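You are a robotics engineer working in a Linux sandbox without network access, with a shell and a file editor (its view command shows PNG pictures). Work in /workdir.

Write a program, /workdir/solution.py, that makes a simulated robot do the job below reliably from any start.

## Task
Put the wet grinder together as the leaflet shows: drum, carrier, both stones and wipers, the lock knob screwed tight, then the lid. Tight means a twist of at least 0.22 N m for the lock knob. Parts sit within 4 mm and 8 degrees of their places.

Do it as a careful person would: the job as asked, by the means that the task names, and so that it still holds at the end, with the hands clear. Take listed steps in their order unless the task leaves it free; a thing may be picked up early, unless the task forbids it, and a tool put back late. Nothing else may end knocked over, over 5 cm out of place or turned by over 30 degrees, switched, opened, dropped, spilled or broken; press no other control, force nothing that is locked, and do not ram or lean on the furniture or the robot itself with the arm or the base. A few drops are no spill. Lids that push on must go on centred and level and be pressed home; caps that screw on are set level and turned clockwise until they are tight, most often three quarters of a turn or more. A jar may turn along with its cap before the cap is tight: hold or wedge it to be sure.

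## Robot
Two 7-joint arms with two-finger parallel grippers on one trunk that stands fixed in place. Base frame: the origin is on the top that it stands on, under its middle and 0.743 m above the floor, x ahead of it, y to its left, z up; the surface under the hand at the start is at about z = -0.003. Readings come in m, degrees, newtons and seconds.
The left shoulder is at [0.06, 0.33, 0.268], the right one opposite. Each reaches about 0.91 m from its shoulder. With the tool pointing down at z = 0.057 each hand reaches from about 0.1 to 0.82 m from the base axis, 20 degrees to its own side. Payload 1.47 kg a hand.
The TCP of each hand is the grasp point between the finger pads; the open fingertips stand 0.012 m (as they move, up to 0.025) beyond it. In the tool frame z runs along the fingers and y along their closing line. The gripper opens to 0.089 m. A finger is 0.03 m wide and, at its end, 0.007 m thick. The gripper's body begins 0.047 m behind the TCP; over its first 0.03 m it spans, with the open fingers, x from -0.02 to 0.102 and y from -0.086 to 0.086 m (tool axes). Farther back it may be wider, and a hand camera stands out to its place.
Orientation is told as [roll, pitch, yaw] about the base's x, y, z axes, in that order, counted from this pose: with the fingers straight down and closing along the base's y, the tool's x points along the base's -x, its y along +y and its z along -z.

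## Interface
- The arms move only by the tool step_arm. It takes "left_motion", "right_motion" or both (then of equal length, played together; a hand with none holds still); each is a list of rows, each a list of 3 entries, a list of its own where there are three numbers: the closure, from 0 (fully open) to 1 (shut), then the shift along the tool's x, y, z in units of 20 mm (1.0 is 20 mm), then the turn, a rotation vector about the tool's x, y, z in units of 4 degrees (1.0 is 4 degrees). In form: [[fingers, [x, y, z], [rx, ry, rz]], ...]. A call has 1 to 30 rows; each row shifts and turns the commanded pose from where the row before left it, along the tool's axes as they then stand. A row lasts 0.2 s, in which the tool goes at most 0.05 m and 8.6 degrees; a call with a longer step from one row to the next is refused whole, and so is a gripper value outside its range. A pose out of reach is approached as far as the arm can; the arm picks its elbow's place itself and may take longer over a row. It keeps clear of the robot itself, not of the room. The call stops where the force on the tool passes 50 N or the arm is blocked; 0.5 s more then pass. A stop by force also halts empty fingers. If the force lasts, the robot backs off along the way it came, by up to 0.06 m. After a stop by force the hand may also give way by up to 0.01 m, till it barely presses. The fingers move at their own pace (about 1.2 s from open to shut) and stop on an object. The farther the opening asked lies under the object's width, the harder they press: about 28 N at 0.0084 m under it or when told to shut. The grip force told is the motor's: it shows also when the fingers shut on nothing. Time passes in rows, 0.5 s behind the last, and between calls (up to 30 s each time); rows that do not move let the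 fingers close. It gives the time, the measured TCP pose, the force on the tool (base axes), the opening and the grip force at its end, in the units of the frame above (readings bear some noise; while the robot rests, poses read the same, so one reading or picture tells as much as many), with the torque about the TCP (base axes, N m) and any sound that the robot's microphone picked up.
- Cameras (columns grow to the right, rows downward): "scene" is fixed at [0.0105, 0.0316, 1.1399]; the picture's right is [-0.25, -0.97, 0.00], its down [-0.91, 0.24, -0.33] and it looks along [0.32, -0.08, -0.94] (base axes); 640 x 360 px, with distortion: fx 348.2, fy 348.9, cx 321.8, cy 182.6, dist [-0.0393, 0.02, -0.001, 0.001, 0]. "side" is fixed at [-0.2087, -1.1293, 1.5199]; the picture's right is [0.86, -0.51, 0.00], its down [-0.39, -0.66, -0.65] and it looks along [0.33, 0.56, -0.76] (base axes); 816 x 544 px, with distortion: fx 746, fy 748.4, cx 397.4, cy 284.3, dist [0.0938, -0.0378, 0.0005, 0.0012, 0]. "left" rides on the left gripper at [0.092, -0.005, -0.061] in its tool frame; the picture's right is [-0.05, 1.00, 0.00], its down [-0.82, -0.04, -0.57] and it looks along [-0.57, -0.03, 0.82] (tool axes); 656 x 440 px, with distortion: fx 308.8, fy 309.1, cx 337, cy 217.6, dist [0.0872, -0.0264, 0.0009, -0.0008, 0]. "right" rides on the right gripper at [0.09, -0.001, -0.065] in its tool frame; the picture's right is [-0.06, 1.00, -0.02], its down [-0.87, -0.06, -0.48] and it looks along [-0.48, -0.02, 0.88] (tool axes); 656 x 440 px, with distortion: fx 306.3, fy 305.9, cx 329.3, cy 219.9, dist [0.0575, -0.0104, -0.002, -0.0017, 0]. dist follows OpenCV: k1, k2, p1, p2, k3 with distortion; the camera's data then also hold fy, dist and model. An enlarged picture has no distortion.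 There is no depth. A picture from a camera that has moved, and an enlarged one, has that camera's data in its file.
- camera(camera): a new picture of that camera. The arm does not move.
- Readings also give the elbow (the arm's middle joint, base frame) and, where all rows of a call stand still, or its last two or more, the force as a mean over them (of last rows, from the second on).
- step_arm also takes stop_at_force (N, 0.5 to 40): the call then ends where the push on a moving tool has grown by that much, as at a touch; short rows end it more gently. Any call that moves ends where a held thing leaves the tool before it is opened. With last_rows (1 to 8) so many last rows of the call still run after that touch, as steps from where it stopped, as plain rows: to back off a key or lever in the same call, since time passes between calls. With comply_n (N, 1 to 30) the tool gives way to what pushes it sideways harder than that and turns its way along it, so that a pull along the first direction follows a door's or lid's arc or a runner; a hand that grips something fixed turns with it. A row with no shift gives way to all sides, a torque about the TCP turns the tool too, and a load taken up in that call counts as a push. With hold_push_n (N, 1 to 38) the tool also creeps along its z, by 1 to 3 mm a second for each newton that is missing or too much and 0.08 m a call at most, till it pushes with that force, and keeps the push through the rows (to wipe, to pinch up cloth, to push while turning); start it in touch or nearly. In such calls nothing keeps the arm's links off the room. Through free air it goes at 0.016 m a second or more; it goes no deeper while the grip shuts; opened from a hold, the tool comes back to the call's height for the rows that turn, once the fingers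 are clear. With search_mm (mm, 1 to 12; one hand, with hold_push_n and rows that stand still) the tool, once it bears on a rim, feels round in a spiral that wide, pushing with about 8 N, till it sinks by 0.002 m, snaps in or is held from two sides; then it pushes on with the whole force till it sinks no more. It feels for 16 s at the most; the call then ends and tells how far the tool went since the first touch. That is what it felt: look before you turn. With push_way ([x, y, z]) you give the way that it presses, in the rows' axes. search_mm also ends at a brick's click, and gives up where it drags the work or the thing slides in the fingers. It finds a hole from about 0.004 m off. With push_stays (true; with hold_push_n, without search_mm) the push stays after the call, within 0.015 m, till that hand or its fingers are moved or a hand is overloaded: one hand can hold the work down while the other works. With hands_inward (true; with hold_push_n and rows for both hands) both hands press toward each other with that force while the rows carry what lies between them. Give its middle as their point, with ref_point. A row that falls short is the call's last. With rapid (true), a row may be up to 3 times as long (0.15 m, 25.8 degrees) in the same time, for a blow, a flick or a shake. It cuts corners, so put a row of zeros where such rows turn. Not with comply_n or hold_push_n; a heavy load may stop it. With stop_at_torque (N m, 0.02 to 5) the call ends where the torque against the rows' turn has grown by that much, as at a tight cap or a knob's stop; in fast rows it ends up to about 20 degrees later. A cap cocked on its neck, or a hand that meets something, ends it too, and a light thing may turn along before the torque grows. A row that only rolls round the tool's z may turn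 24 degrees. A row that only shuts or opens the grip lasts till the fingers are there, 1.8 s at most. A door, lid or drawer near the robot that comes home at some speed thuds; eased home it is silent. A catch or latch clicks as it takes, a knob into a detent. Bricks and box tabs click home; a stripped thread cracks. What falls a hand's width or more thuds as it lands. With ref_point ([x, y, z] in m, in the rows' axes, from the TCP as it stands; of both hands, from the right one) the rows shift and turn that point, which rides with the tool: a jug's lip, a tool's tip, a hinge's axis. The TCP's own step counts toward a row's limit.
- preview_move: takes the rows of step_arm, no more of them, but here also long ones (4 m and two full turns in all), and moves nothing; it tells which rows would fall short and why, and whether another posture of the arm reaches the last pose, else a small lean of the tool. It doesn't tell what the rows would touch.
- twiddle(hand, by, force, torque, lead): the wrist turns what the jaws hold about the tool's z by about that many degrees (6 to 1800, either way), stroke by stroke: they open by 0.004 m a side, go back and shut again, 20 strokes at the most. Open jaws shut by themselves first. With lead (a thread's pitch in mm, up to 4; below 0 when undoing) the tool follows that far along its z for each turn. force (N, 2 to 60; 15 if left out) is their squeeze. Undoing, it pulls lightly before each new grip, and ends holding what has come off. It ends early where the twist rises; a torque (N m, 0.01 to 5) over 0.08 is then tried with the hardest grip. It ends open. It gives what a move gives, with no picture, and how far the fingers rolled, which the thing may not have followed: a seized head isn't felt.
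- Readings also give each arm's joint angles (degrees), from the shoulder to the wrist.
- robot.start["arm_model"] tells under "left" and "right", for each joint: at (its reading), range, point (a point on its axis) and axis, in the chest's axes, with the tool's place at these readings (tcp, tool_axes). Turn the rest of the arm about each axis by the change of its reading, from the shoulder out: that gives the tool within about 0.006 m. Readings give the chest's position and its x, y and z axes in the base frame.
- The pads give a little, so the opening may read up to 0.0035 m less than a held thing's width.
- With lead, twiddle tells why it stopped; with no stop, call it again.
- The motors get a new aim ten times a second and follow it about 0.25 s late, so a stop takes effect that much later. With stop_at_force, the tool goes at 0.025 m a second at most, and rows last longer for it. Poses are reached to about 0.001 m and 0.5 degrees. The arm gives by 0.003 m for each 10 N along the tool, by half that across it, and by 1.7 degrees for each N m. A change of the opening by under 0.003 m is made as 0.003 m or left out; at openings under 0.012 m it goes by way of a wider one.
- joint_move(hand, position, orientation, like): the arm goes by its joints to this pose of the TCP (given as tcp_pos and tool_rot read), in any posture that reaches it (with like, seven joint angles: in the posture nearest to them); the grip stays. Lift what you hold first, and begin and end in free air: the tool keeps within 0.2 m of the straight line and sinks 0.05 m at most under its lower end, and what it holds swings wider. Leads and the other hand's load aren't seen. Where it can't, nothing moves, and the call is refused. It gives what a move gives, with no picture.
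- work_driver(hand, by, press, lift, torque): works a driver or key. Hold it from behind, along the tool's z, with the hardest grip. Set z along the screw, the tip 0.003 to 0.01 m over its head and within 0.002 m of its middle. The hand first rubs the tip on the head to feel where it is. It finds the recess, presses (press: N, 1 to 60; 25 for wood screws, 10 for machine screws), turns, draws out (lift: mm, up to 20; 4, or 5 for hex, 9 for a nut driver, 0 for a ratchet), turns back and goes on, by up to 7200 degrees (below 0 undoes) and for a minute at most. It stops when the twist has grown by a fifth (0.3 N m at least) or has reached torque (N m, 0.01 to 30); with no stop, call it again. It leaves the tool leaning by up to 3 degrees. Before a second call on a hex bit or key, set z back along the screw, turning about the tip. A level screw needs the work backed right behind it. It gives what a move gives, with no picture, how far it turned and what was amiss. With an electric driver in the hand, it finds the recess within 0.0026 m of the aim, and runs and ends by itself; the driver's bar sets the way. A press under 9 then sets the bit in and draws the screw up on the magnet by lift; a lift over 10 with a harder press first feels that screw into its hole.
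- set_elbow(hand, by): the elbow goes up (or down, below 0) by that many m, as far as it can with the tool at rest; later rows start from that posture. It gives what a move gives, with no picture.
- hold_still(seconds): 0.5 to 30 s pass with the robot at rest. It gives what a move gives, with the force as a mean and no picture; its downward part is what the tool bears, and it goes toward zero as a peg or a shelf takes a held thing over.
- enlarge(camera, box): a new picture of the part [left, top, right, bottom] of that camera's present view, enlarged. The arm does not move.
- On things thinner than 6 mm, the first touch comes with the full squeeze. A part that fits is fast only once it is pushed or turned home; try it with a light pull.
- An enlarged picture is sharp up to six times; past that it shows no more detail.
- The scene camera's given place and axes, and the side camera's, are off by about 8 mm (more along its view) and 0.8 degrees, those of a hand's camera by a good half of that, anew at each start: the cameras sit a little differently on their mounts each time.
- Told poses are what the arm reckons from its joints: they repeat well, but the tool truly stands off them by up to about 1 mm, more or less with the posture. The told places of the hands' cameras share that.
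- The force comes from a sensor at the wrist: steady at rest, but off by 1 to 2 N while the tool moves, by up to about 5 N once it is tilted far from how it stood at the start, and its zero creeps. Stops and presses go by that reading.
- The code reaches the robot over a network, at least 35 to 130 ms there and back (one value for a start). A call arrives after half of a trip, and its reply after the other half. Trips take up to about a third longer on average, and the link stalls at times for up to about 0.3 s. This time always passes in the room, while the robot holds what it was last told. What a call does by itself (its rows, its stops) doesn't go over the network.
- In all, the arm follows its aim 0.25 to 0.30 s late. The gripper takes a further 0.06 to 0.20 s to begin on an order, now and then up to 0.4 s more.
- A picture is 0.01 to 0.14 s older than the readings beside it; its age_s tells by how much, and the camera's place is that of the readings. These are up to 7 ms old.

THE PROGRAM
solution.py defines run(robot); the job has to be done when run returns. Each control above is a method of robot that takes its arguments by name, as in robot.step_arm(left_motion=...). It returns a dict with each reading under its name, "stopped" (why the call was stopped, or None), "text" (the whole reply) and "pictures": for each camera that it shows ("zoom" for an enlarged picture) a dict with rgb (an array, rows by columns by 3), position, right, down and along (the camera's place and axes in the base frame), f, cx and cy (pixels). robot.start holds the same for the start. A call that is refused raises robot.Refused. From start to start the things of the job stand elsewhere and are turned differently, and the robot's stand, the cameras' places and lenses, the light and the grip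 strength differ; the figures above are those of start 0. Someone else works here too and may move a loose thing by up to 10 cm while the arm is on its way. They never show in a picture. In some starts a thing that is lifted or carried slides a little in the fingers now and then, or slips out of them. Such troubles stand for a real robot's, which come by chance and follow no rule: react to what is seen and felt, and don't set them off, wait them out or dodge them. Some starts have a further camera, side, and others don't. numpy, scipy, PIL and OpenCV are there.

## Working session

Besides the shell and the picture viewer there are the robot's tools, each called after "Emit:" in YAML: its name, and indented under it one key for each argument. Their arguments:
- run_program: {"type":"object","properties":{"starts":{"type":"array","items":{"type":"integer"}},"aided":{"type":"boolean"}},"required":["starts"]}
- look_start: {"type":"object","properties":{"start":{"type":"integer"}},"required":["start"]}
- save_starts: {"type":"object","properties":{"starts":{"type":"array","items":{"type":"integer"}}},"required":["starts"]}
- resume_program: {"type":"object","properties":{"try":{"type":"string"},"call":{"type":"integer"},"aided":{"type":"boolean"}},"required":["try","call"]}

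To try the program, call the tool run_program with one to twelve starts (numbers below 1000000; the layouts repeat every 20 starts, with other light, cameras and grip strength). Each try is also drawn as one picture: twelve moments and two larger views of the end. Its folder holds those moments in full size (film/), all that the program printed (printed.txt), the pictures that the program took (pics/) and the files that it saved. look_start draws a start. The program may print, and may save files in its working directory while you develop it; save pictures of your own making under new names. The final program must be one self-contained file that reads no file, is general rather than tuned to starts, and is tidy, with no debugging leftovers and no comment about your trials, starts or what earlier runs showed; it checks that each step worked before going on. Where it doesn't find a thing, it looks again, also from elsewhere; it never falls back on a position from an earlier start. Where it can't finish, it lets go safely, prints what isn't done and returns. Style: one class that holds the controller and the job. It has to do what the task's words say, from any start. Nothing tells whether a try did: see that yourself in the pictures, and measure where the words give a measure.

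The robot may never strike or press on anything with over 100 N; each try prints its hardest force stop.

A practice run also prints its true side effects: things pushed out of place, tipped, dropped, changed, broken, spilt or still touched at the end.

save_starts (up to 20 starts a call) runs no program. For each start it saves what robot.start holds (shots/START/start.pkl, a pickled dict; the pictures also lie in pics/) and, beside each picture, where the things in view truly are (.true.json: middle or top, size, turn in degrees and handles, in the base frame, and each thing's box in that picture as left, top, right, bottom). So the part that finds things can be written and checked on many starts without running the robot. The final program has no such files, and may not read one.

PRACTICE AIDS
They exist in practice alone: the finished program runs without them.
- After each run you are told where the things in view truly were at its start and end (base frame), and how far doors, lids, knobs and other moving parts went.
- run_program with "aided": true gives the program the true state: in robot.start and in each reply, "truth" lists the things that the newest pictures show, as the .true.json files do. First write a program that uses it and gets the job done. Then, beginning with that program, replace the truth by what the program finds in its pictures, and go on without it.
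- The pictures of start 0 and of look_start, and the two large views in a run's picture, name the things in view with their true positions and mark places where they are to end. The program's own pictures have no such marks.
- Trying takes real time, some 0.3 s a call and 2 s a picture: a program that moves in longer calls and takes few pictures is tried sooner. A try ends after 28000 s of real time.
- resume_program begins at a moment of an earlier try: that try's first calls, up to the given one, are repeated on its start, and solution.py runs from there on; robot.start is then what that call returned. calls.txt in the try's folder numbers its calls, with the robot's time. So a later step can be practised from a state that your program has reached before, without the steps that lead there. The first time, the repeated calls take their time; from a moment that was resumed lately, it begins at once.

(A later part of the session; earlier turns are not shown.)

Emit:
run_program:
  starts: [300,301,302,303,304,305,306,308,309,317,318,319]

```text
start 300: the program ran to its end; ended at 985 s after 379 calls; force stops 0; side effects: none; picture: runs/038_start300/film.png
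truly, at the start (base frame, m): wet grinder base middle [0.37, -0.07, 0.086], turned -80.0 degrees; grinder drum middle [0.46, 0.227, 0.05], turned -60.0 degrees; roller carrier middle [0.287, -0.352, 0.037], turned -77.0 degrees; roller stone middle [0.297, 0.224, 0.031], turned -173.0 degrees; roller stone middle [0.305, 0.142, 0.031], turned -168.0 degrees; batter wiper middle [0.283, 0.325, 0.05], turned 93.0 degrees; batter wiper middle [0.275, 0.287, 0.05], turned 102.0 degrees; grinder lid middle [0.531, -0.314, 0.02], turned -95.0 degrees; lock knob middle [0.345, -0.455, 0.008], turned -54.0 degrees; roller holder middle [0.286, 0.233, 0.015], turned -78.0 degrees; wet grinder leaflet middle [0.76, -0.327, 0.122], turned -79.0 degrees
truly, at the end (base frame, m): wet grinder base middle [0.37, -0.07, 0.086], turned -80.0 degrees; grinder drum middle [0.314, -0.081, 0.122], turned -52.0 degrees; roller carrier middle [0.315, -0.079, 0.123], turned -79.0 degrees; roller stone middle [0.322, -0.123, 0.103], turned 101.0 degrees; roller stone middle [0.305, -0.033, 0.103], turned 101.0 degrees; batter wiper middle [0.257, -0.09, 0.125], turned 99.0 degrees; batter wiper middle [0.372, -0.069, 0.125], turned 101.0 degrees; grinder lid middle [0.314, -0.08, 0.192], turned -145.0 degrees; lock knob middle [0.314, -0.08, 0.174], turned 90.0 degrees
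Trying again: the stone slipped out of the fingers
The grinder is assembled.

start 301: the program ran to its end; ended at 848 s after 321 calls; force stops 0; side effects: none; picture: runs/038_start301/film.png
truly, at the start (base frame, m): wet grinder base middle [0.439, 0.082, 0.088], turned -91.0 degrees; grinder drum middle [0.487, 0.317, 0.048], turned -107.0 degrees; roller carrier middle [0.279, -0.202, 0.034], turned -85.0 degrees; roller stone middle [0.209, 0.309, 0.027], turned 178.0 degrees; roller stone middle [0.207, 0.219, 0.027], turned 178.0 degrees; batter wiper middle [0.213, 0.434, 0.048], turned -92.0 degrees; batter wiper middle [0.212, 0.381, 0.048], turned 88.0 degrees; grinder lid middle [0.484, -0.262, 0.015], turned -104.0 degrees; lock knob middle [0.261, -0.321, 0.002], turned -104.0 degrees; wet grinder leaflet middle [0.724, -0.292, 0.131], turned -90.0 degrees; roller holder middle [0.21, 0.321, 0.01], turned -92.0 degrees
truly, at the end (base frame, m): wet grinder base middle [0.439, 0.082, 0.088], turned -91.0 degrees; grinder drum middle [0.378, 0.083, 0.127], turned -99.0 degrees; roller carrier middle [0.377, 0.083, 0.128], turned -91.0 degrees; roller stone middle [0.376, 0.13, 0.107], turned 89.0 degrees; roller stone middle [0.376, 0.037, 0.107], turned -91.0 degrees; batter wiper middle [0.314, 0.083, 0.131], turned -90.0 degrees; batter wiper middle [0.441, 0.083, 0.131], turned 89.0 degrees; grinder lid middle [0.377, 0.083, 0.204], turned -107.0 degrees; lock knob middle [0.377, 0.083, 0.184], turned 142.0 degrees; roller holder middle [0.21, 0.321, 0.01], turned -92.0 degrees
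The grinder is assembled.

start 302: the program ran to its end; ended at 811 s after 324 calls; force stops 0; side effects: none; picture: runs/038_start302/film.png
truly, at the start (base frame, m): wet grinder base middle [0.356, 0.013, 0.086], turned -74.0 degrees; grinder drum middle [0.468, 0.276, 0.049], turned -53.0 degrees; roller carrier middle [0.26, -0.244, 0.035], turned -76.0 degrees; roller stone middle [0.261, 0.285, 0.029], turned 10.0 degrees; roller stone middle [0.28, 0.202, 0.029], turned -168.0 degrees; batter wiper middle [0.227, 0.418, 0.048], turned 89.0 degrees; batter wiper middle [0.246, 0.354, 0.048], turned -76.0 degrees; grinder lid middle [0.509, -0.357, 0.017], turned -95.0 degrees; lock knob middle [0.252, -0.39, 0.004], turned -86.0 degrees; roller holder middle [0.259, 0.297, 0.012], turned -78.0 degrees; wet grinder leaflet middle [0.76, -0.312, 0.131], turned -84.0 degrees
truly, at the end (base frame, m): wet grinder base middle [0.356, 0.013, 0.086], turned -74.0 degrees; grinder drum middle [0.299, -0.004, 0.124], turned -111.0 degrees; roller carrier middle [0.299, -0.004, 0.125], turned -71.0 degrees; roller stone middle [0.283, 0.042, 0.104], turned -72.0 degrees; roller stone middle [0.315, -0.05, 0.104], turned 109.0 degrees; batter wiper middle [0.357, 0.016, 0.128], turned 110.0 degrees; batter wiper middle [0.241, -0.024, 0.128], turned -71.0 degrees; grinder lid middle [0.3, -0.005, 0.198], turned -110.0 degrees; lock knob middle [0.299, -0.004, 0.179], turned -61.0 degrees
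The grinder is assembled.

start 303: the program ran to its end; ended at 866 s after 328 calls; force stops 0; side effects: none; picture: runs/038_start303/film.png
truly, at the start (base frame, m): wet grinder base middle [0.42, 0.089, 0.091], turned -98.0 degrees; grinder drum middle [0.532, 0.357, 0.052], turned -111.0 degrees; roller carrier middle [0.204, -0.152, 0.038], turned -84.0 degrees; roller stone middle [0.341, 0.409, 0.032], turned 169.0 degrees; roller stone middle [0.324, 0.323, 0.032], turned 169.0 degrees; batter wiper middle [0.349, 0.514, 0.052], turned 88.0 degrees; batter wiper middle [0.355, 0.479, 0.052], turned 79.0 degrees; grinder lid middle [0.444, -0.285, 0.02], turned -103.0 degrees; lock knob middle [0.219, -0.295, 0.007], turned -102.0 degrees; roller holder middle [0.343, 0.421, 0.015], turned -101.0 degrees; wet grinder leaflet middle [0.668, -0.283, 0.132], turned -99.0 degrees
truly, at the end (base frame, m): wet grinder base middle [0.42, 0.089, 0.091], turned -98.0 degrees; grinder drum middle [0.359, 0.097, 0.13], turned 120.0 degrees; roller carrier middle [0.359, 0.098, 0.131], turned 83.0 degrees; roller stone middle [0.364, 0.148, 0.11], turned 83.0 degrees; roller stone middle [0.353, 0.05, 0.11], turned 82.0 degrees; batter wiper middle [0.421, 0.091, 0.134], turned 84.0 degrees; batter wiper middle [0.296, 0.106, 0.134], turned 84.0 degrees; grinder lid middle [0.359, 0.098, 0.205], turned -80.0 degrees; lock knob middle [0.359, 0.098, 0.186], turned 116.0 degrees; roller holder middle [0.343, 0.42, 0.015], turned -101.0 degrees
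The grinder is assembled.

start 304: the program ran to its end; ended at 1105 s after 415 calls; force stops 0; side effects: none; picture: runs/038_start304/film.png
truly, at the start (base frame, m): wet grinder base middle [0.394, 0.071, 0.09], turned -113.0 degrees; grinder drum middle [0.549, 0.268, 0.05], turned -81.0 degrees; roller carrier middle [0.198, -0.15, 0.035], turned -86.0 degrees; roller stone middle [0.379, 0.358, 0.028], turned 145.0 degrees; roller stone middle [0.327, 0.284, 0.028], turned 145.0 degrees; batter wiper middle [0.453, 0.463, 0.049], turned 55.0 degrees; batter wiper middle [0.419, 0.438, 0.049], turned 58.0 degrees; grinder lid middle [0.403, -0.244, 0.016], turned -101.0 degrees; lock knob middle [0.218, -0.292, 0.003], turned -112.0 degrees; roller holder middle [0.386, 0.369, 0.011], turned -125.0 degrees
truly, at the end (base frame, m): wet grinder base middle [0.394, 0.071, 0.09], turned -113.0 degrees; grinder drum middle [0.336, 0.095, 0.13], turned 150.0 degrees; roller carrier middle [0.336, 0.096, 0.131], turned 67.0 degrees; roller stone middle [0.355, 0.142, 0.109], turned 67.0 degrees; roller stone middle [0.316, 0.05, 0.109], turned 67.0 degrees; batter wiper middle [0.276, 0.121, 0.134], turned 67.0 degrees; batter wiper middle [0.396, 0.071, 0.134], turned 67.0 degrees; grinder lid middle [0.335, 0.095, 0.208], turned -34.0 degrees; lock knob middle [0.335, 0.096, 0.188], turned -82.0 degrees
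Trying again: stopped in row 14 (left hand): the held thing left the tool; the commanded pose is now the measured one
The grinder is assembled.

start 305: the program ran to its end; ended at 1455 s after 574 calls; force stops 0; side effects: none; picture: runs/038_start305/film.png
truly, at the start (base frame, m): wet grinder base middle [0.442, 0.048, 0.088], turned -65.0 degrees; grinder drum middle [0.387, 0.36, 0.05], turned -61.0 degrees; roller carrier middle [0.322, -0.233, 0.037], turned -65.0 degrees; roller stone middle [0.204, 0.249, 0.031], turned -168.0 degrees; roller stone middle [0.229, 0.167, 0.031], turned -172.0 degrees; batter wiper middle [0.18, 0.365, 0.05], turned 102.0 degrees; batter wiper middle [0.185, 0.333, 0.05], turned 89.0 degrees; grinder lid middle [0.522, -0.202, 0.019], turned -86.0 degrees; lock knob middle [0.411, -0.334, 0.007], turned -72.0 degrees; roller holder middle [0.202, 0.26, 0.015], turned -78.0 degrees
truly, at the end (base frame, m): wet grinder base middle [0.442, 0.048, 0.088], turned -65.0 degrees; grinder drum middle [0.388, 0.022, 0.125], turned -133.0 degrees; roller carrier middle [0.388, 0.023, 0.126], turned -64.0 degrees; roller stone middle [0.369, 0.062, 0.106], turned 116.0 degrees; roller stone middle [0.409, -0.021, 0.106], turned 116.0 degrees; batter wiper middle [0.333, -0.003, 0.129], turned -63.0 degrees; batter wiper middle [0.442, 0.049, 0.129], turned -65.0 degrees; grinder lid middle [0.389, 0.024, 0.198], turned -119.0 degrees; lock knob middle [0.388, 0.023, 0.179], turned -164.0 degrees
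Trying again: the wiper is no longer where it was
Trying again: stopped in row 6 (right hand): the held thing left the tool; the commanded pose is now the measured one
Trying again: stopped in row 6 (right hand): the held thing left the tool; the commanded pose is now the measured one
Trying again: stopped in row 7 (left hand): the held thing left the tool; the commanded pose is now the measured one
Trying again: it found no way there; nothing moved
Trying again: it found no way there; nothing moved
The grinder is assembled.

start 306: the program ran to its end; ended at 883 s after 346 calls; force stops 0; side effects: none; picture: runs/038_start306/film.png
truly, at the start (base frame, m): wet grinder base middle [0.405, 0.02, 0.084], turned -99.0 degrees; grinder drum middle [0.515, 0.226, 0.048], turned -100.0 degrees; roller carrier middle [0.253, -0.214, 0.035], turned -98.0 degrees; roller stone middle [0.303, 0.275, 0.028], turned 171.0 degrees; roller stone middle [0.29, 0.194, 0.028], turned 171.0 degrees; batter wiper middle [0.321, 0.391, 0.047], turned 81.0 degrees; batter wiper middle [0.313, 0.342, 0.047], turned 81.0 degrees; grinder lid middle [0.359, -0.442, 0.017], turned -99.0 degrees; lock knob middle [0.186, -0.34, 0.005], turned -85.0 degrees; roller holder middle [0.304, 0.287, 0.012], turned -99.0 degrees; wet grinder leaflet middle [0.639, -0.478, 0.127], turned -104.0 degrees
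truly, at the end (base frame, m): wet grinder base middle [0.405, 0.02, 0.084], turned -99.0 degrees; grinder drum middle [0.348, 0.028, 0.121], turned -92.0 degrees; roller carrier middle [0.348, 0.029, 0.122], turned -99.0 degrees; roller stone middle [0.354, 0.074, 0.102], turned 81.0 degrees; roller stone middle [0.34, -0.015, 0.102], turned 81.0 degrees; batter wiper middle [0.406, 0.02, 0.124], turned 81.0 degrees; batter wiper middle [0.289, 0.037, 0.124], turned 81.0 degrees; grinder lid middle [0.348, 0.028, 0.192], turned -51.0 degrees; lock knob middle [0.347, 0.029, 0.174], turned 137.0 degrees
The grinder is assembled.

start 308: the program ran to its end; ended at 1820 s after 748 calls; force stops 0; side effects: none; picture: runs/038_start308/film.png
truly, at the start (base frame, m): wet grinder base middle [0.497, -0.218, 0.088], turned -72.0 degrees; grinder drum middle [0.492, 0.061, 0.049], turned -74.0 degrees; roller carrier middle [0.374, -0.542, 0.035], turned -74.0 degrees; roller stone middle [0.21, 0.031, 0.028], turned -166.0 degrees; roller stone middle [0.231, -0.055, 0.028], turned -166.0 degrees; batter wiper middle [0.161, 0.162, 0.048], turned 100.0 degrees; batter wiper middle [0.167, 0.112, 0.048], turned 120.0 degrees; grinder lid middle [0.588, -0.538, 0.016], turned -66.0 degrees; lock knob middle [0.461, -0.655, 0.003], turned -55.0 degrees; roller holder middle [0.207, 0.043, 0.011], turned -76.0 degrees
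truly, at the end (base frame, m): wet grinder base middle [0.497, -0.218, 0.088], turned -72.0 degrees; grinder drum middle [0.437, -0.237, 0.128], turned -34.0 degrees; roller carrier middle [0.44, -0.237, 0.13], turned -72.0 degrees; roller stone middle [0.427, -0.191, 0.107], turned -72.0 degrees; roller stone middle [0.456, -0.286, 0.107], turned 108.0 degrees; batter wiper middle [0.379, -0.257, 0.128], turned -72.0 degrees; batter wiper middle [0.402, -0.558, 0.007], turned -120.0 degrees; grinder lid middle [0.588, -0.538, 0.016], turned -66.0 degrees; lock knob middle [0.461, -0.655, 0.003], turned -55.0 degrees
Trying again: the drum is no longer where it was
Trying again: stopped in row 16 (right hand): the held thing left the tool; the commanded pose is now the measured one
Not fitted: wiper, knob, lid

start 309: the program ran to its end; ended at 1074 s after 423 calls; force stops 0; side effects: none; picture: runs/038_start309/film.png
truly, at the start (base frame, m): wet grinder base middle [0.363, 0.052, 0.092], turned -115.0 degrees; grinder drum middle [0.55, 0.273, 0.051], turned -93.0 degrees; roller carrier middle [0.223, -0.173, 0.037], turned -104.0 degrees; roller stone middle [0.317, 0.364, 0.03], turned -174.0 degrees; roller stone middle [0.327, 0.273, 0.03], turned -174.0 degrees; batter wiper middle [0.289, 0.507, 0.051], turned 99.0 degrees; batter wiper middle [0.29, 0.459, 0.051], turned 94.0 degrees; grinder lid middle [0.402, -0.285, 0.017], turned -106.0 degrees; lock knob middle [0.207, -0.327, 0.004], turned -73.0 degrees; roller holder middle [0.316, 0.377, 0.012], turned -84.0 degrees; wet grinder leaflet middle [0.619, -0.406, 0.129], turned -106.0 degrees
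truly, at the end (base frame, m): wet grinder base middle [0.363, 0.052, 0.092], turned -115.0 degrees; grinder drum middle [0.305, 0.079, 0.133], turned 128.0 degrees; roller carrier middle [0.305, 0.079, 0.134], turned 65.0 degrees; roller stone middle [0.284, 0.036, 0.111], turned 65.0 degrees; roller stone middle [0.327, 0.126, 0.111], turned 65.0 degrees; batter wiper middle [0.245, 0.107, 0.136], turned 65.0 degrees; batter wiper middle [0.363, 0.051, 0.136], turned 65.0 degrees; grinder lid middle [0.305, 0.079, 0.211], turned -72.0 degrees; lock knob middle [0.305, 0.079, 0.192], turned -166.0 degrees; roller holder middle [0.316, 0.377, 0.012], turned -84.0 degrees
Trying again: it found no way there; nothing moved
Trying again: it found no way there; nothing moved
Trying again: it found no way there; nothing moved
Trying again: stopped in row 9 (left hand): the held thing left the tool; the commanded pose is now the measured one
The grinder is assembled.

start 317: the program ran to its end; ended at 885 s after 354 calls; force stops 0; side effects: none; picture: runs/038_start317/film.png
truly, at the start (base frame, m): wet grinder base middle [0.466, 0.095, 0.092], turned -114.0 degrees; grinder drum middle [0.566, 0.344, 0.052], turned -109.0 degrees; roller carrier middle [0.191, -0.121, 0.038], turned -101.0 degrees; roller stone middle [0.361, 0.431, 0.031], turned 165.0 degrees; roller stone middle [0.338, 0.344, 0.031], turned 165.0 degrees; batter wiper middle [0.394, 0.554, 0.052], turned 75.0 degrees; batter wiper middle [0.385, 0.519, 0.052], turned 69.0 degrees; grinder lid middle [0.419, -0.206, 0.019], turned -108.0 degrees; lock knob middle [0.129, -0.231, 0.006], turned -97.0 degrees; roller holder middle [0.364, 0.443, 0.014], turned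 -105.0 degrees; wet grinder leaflet middle [0.617, -0.321, 0.123], turned -103.0 degrees
truly, at the end (base frame, m): wet grinder base middle [0.466, 0.095, 0.092], turned -114.0 degrees; grinder drum middle [0.408, 0.121, 0.132], turned -46.0 degrees; roller carrier middle [0.408, 0.12, 0.133], turned 66.0 degrees; roller stone middle [0.428, 0.166, 0.111], turned -114.0 degrees; roller stone middle [0.389, 0.075, 0.111], turned 66.0 degrees; batter wiper middle [0.467, 0.094, 0.136], turned 66.0 degrees; batter wiper middle [0.35, 0.146, 0.136], turned 66.0 degrees; grinder lid middle [0.409, 0.121, 0.21], turned -131.0 degrees; lock knob middle [0.409, 0.121, 0.19], turned -13.0 degrees; roller holder middle [0.364, 0.443, 0.014], turned -105.0 degrees
Trying again: the fingers missed the knob
The grinder is assembled.

start 318: the program ran to its end; ended at 641 s after 368 calls; force stops 0; side effects: wg knob is still touched; picture: runs/038_start318/film.png
truly, at the start (base frame, m): wet grinder base middle [0.345, 0.106, 0.091], turned -105.0 degrees; grinder drum middle [0.517, 0.29, 0.052], turned -98.0 degrees; roller carrier middle [0.22, -0.13, 0.037], turned -111.0 degrees; roller stone middle [0.299, 0.424, 0.03], turned 172.0 degrees; roller stone middle [0.287, 0.335, 0.031], turned -12.0 degrees; batter wiper middle [0.316, 0.551, 0.051], turned 82.0 degrees; batter wiper middle [0.307, 0.512, 0.051], turned 82.0 degrees; grinder lid middle [0.384, -0.268, 0.018], turned -114.0 degrees; lock knob middle [0.098, -0.209, 0.005], turned -142.0 degrees; roller holder middle [0.301, 0.437, 0.013], turned -98.0 degrees; wet grinder leaflet middle [0.605, -0.296, 0.122], turned -105.0 degrees
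truly, at the end (base frame, m): wet grinder base middle [0.345, 0.106, 0.091], turned -105.0 degrees; grinder drum middle [0.285, 0.124, 0.132], turned -68.0 degrees; roller carrier middle [0.284, 0.123, 0.133], turned 75.0 degrees; roller stone middle [0.274, 0.078, 0.111], turned 75.0 degrees; roller stone middle [0.297, 0.169, 0.111], turned -105.0 degrees; batter wiper middle [0.222, 0.14, 0.135], turned 75.0 degrees; batter wiper middle [0.347, 0.107, 0.136], turned 75.0 degrees; grinder lid middle [0.384, -0.268, 0.018], turned -114.0 degrees; lock knob middle [0.098, -0.208, 0.147], turned -141.0 degrees
Trying again: it found no way there; nothing moved
Trying again: it found no way there; nothing moved
Trying again: it found no way there; nothing moved
Trying again: it found no way there; nothing moved
Trying again: it found no way there; nothing moved
Trying again: it found no way there; nothing moved
Trying again: it found no way there; nothing moved
Trying again: it found no way there; nothing moved
Trying again: it found no way there; nothing moved
Trying again: it found no way there; nothing moved
Trying again: it found no way there; nothing moved
Trying again: it found no way there; nothing moved
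The left hand is not put away: it found no way there; nothing moved
Not fitted: knob, lid

start 319: the program ran to its end; ended at 891 s after 351 calls; force stops 0; side effects: none; picture: runs/038_start319/film.png
truly, at the start (base frame, m): wet grinder base middle [0.417, -0.237, 0.088], turned -88.0 degrees; grinder drum middle [0.445, -0.013, 0.052], turned -83.0 degrees; roller carrier middle [0.182, -0.492, 0.039], turned -117.0 degrees; roller stone middle [0.141, -0.081, 0.033], turned -21.0 degrees; roller stone middle [0.11, -0.157, 0.033], turned 158.0 degrees; batter wiper middle [0.184, 0.026, 0.052], turned 68.0 degrees; batter wiper middle [0.166, -0.019, 0.052], turned -114.0 degrees; grinder lid middle [0.401, -0.609, 0.022], turned -125.0 degrees; lock knob middle [0.217, -0.597, 0.01], turned -116.0 degrees; roller holder middle [0.145, -0.071, 0.017], turned -112.0 degrees
truly, at the end (base frame, m): wet grinder base middle [0.417, -0.237, 0.088], turned -88.0 degrees; grinder drum middle [0.36, -0.238, 0.125], turned 9.0 degrees; roller carrier middle [0.36, -0.239, 0.125], turned -88.0 degrees; roller stone middle [0.362, -0.285, 0.105], turned 92.0 degrees; roller stone middle [0.358, -0.196, 0.106], turned 92.0 degrees; batter wiper middle [0.302, -0.241, 0.128], turned -88.0 degrees; batter wiper middle [0.419, -0.236, 0.128], turned 91.0 degrees; grinder lid middle [0.361, -0.239, 0.195], turned -153.0 degrees; lock knob middle [0.36, -0.239, 0.177], turned 75.0 degrees
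Trying again: the knob is no longer where it was
The grinder is assembled.
```

```bash
cd /workdir && ls runs | tail -15 && cat dev/lg.sh
```

```text
036_start231
036_start232
037_start202
038_start300
038_start301
038_start302
038_start303
038_start304
038_start305
038_start306
038_start308
038_start309
038_start317
038_start318
038_start319
#!/bin/sh
# compact log view: lg.sh RUNDIR [pattern]
grep -v "guess\|blob" /workdir/runs/$1/log.txt | grep "${2:-.}" | sed 's/stopped in row \([0-9]*\) ([a-z]* hand): the force on the tool changed by as much as *w*/F\1/; s/  */ /g; s/\[ /[/g; s/ \]/]/g; s/ share / /' | cut -c1-${3:-150}
```

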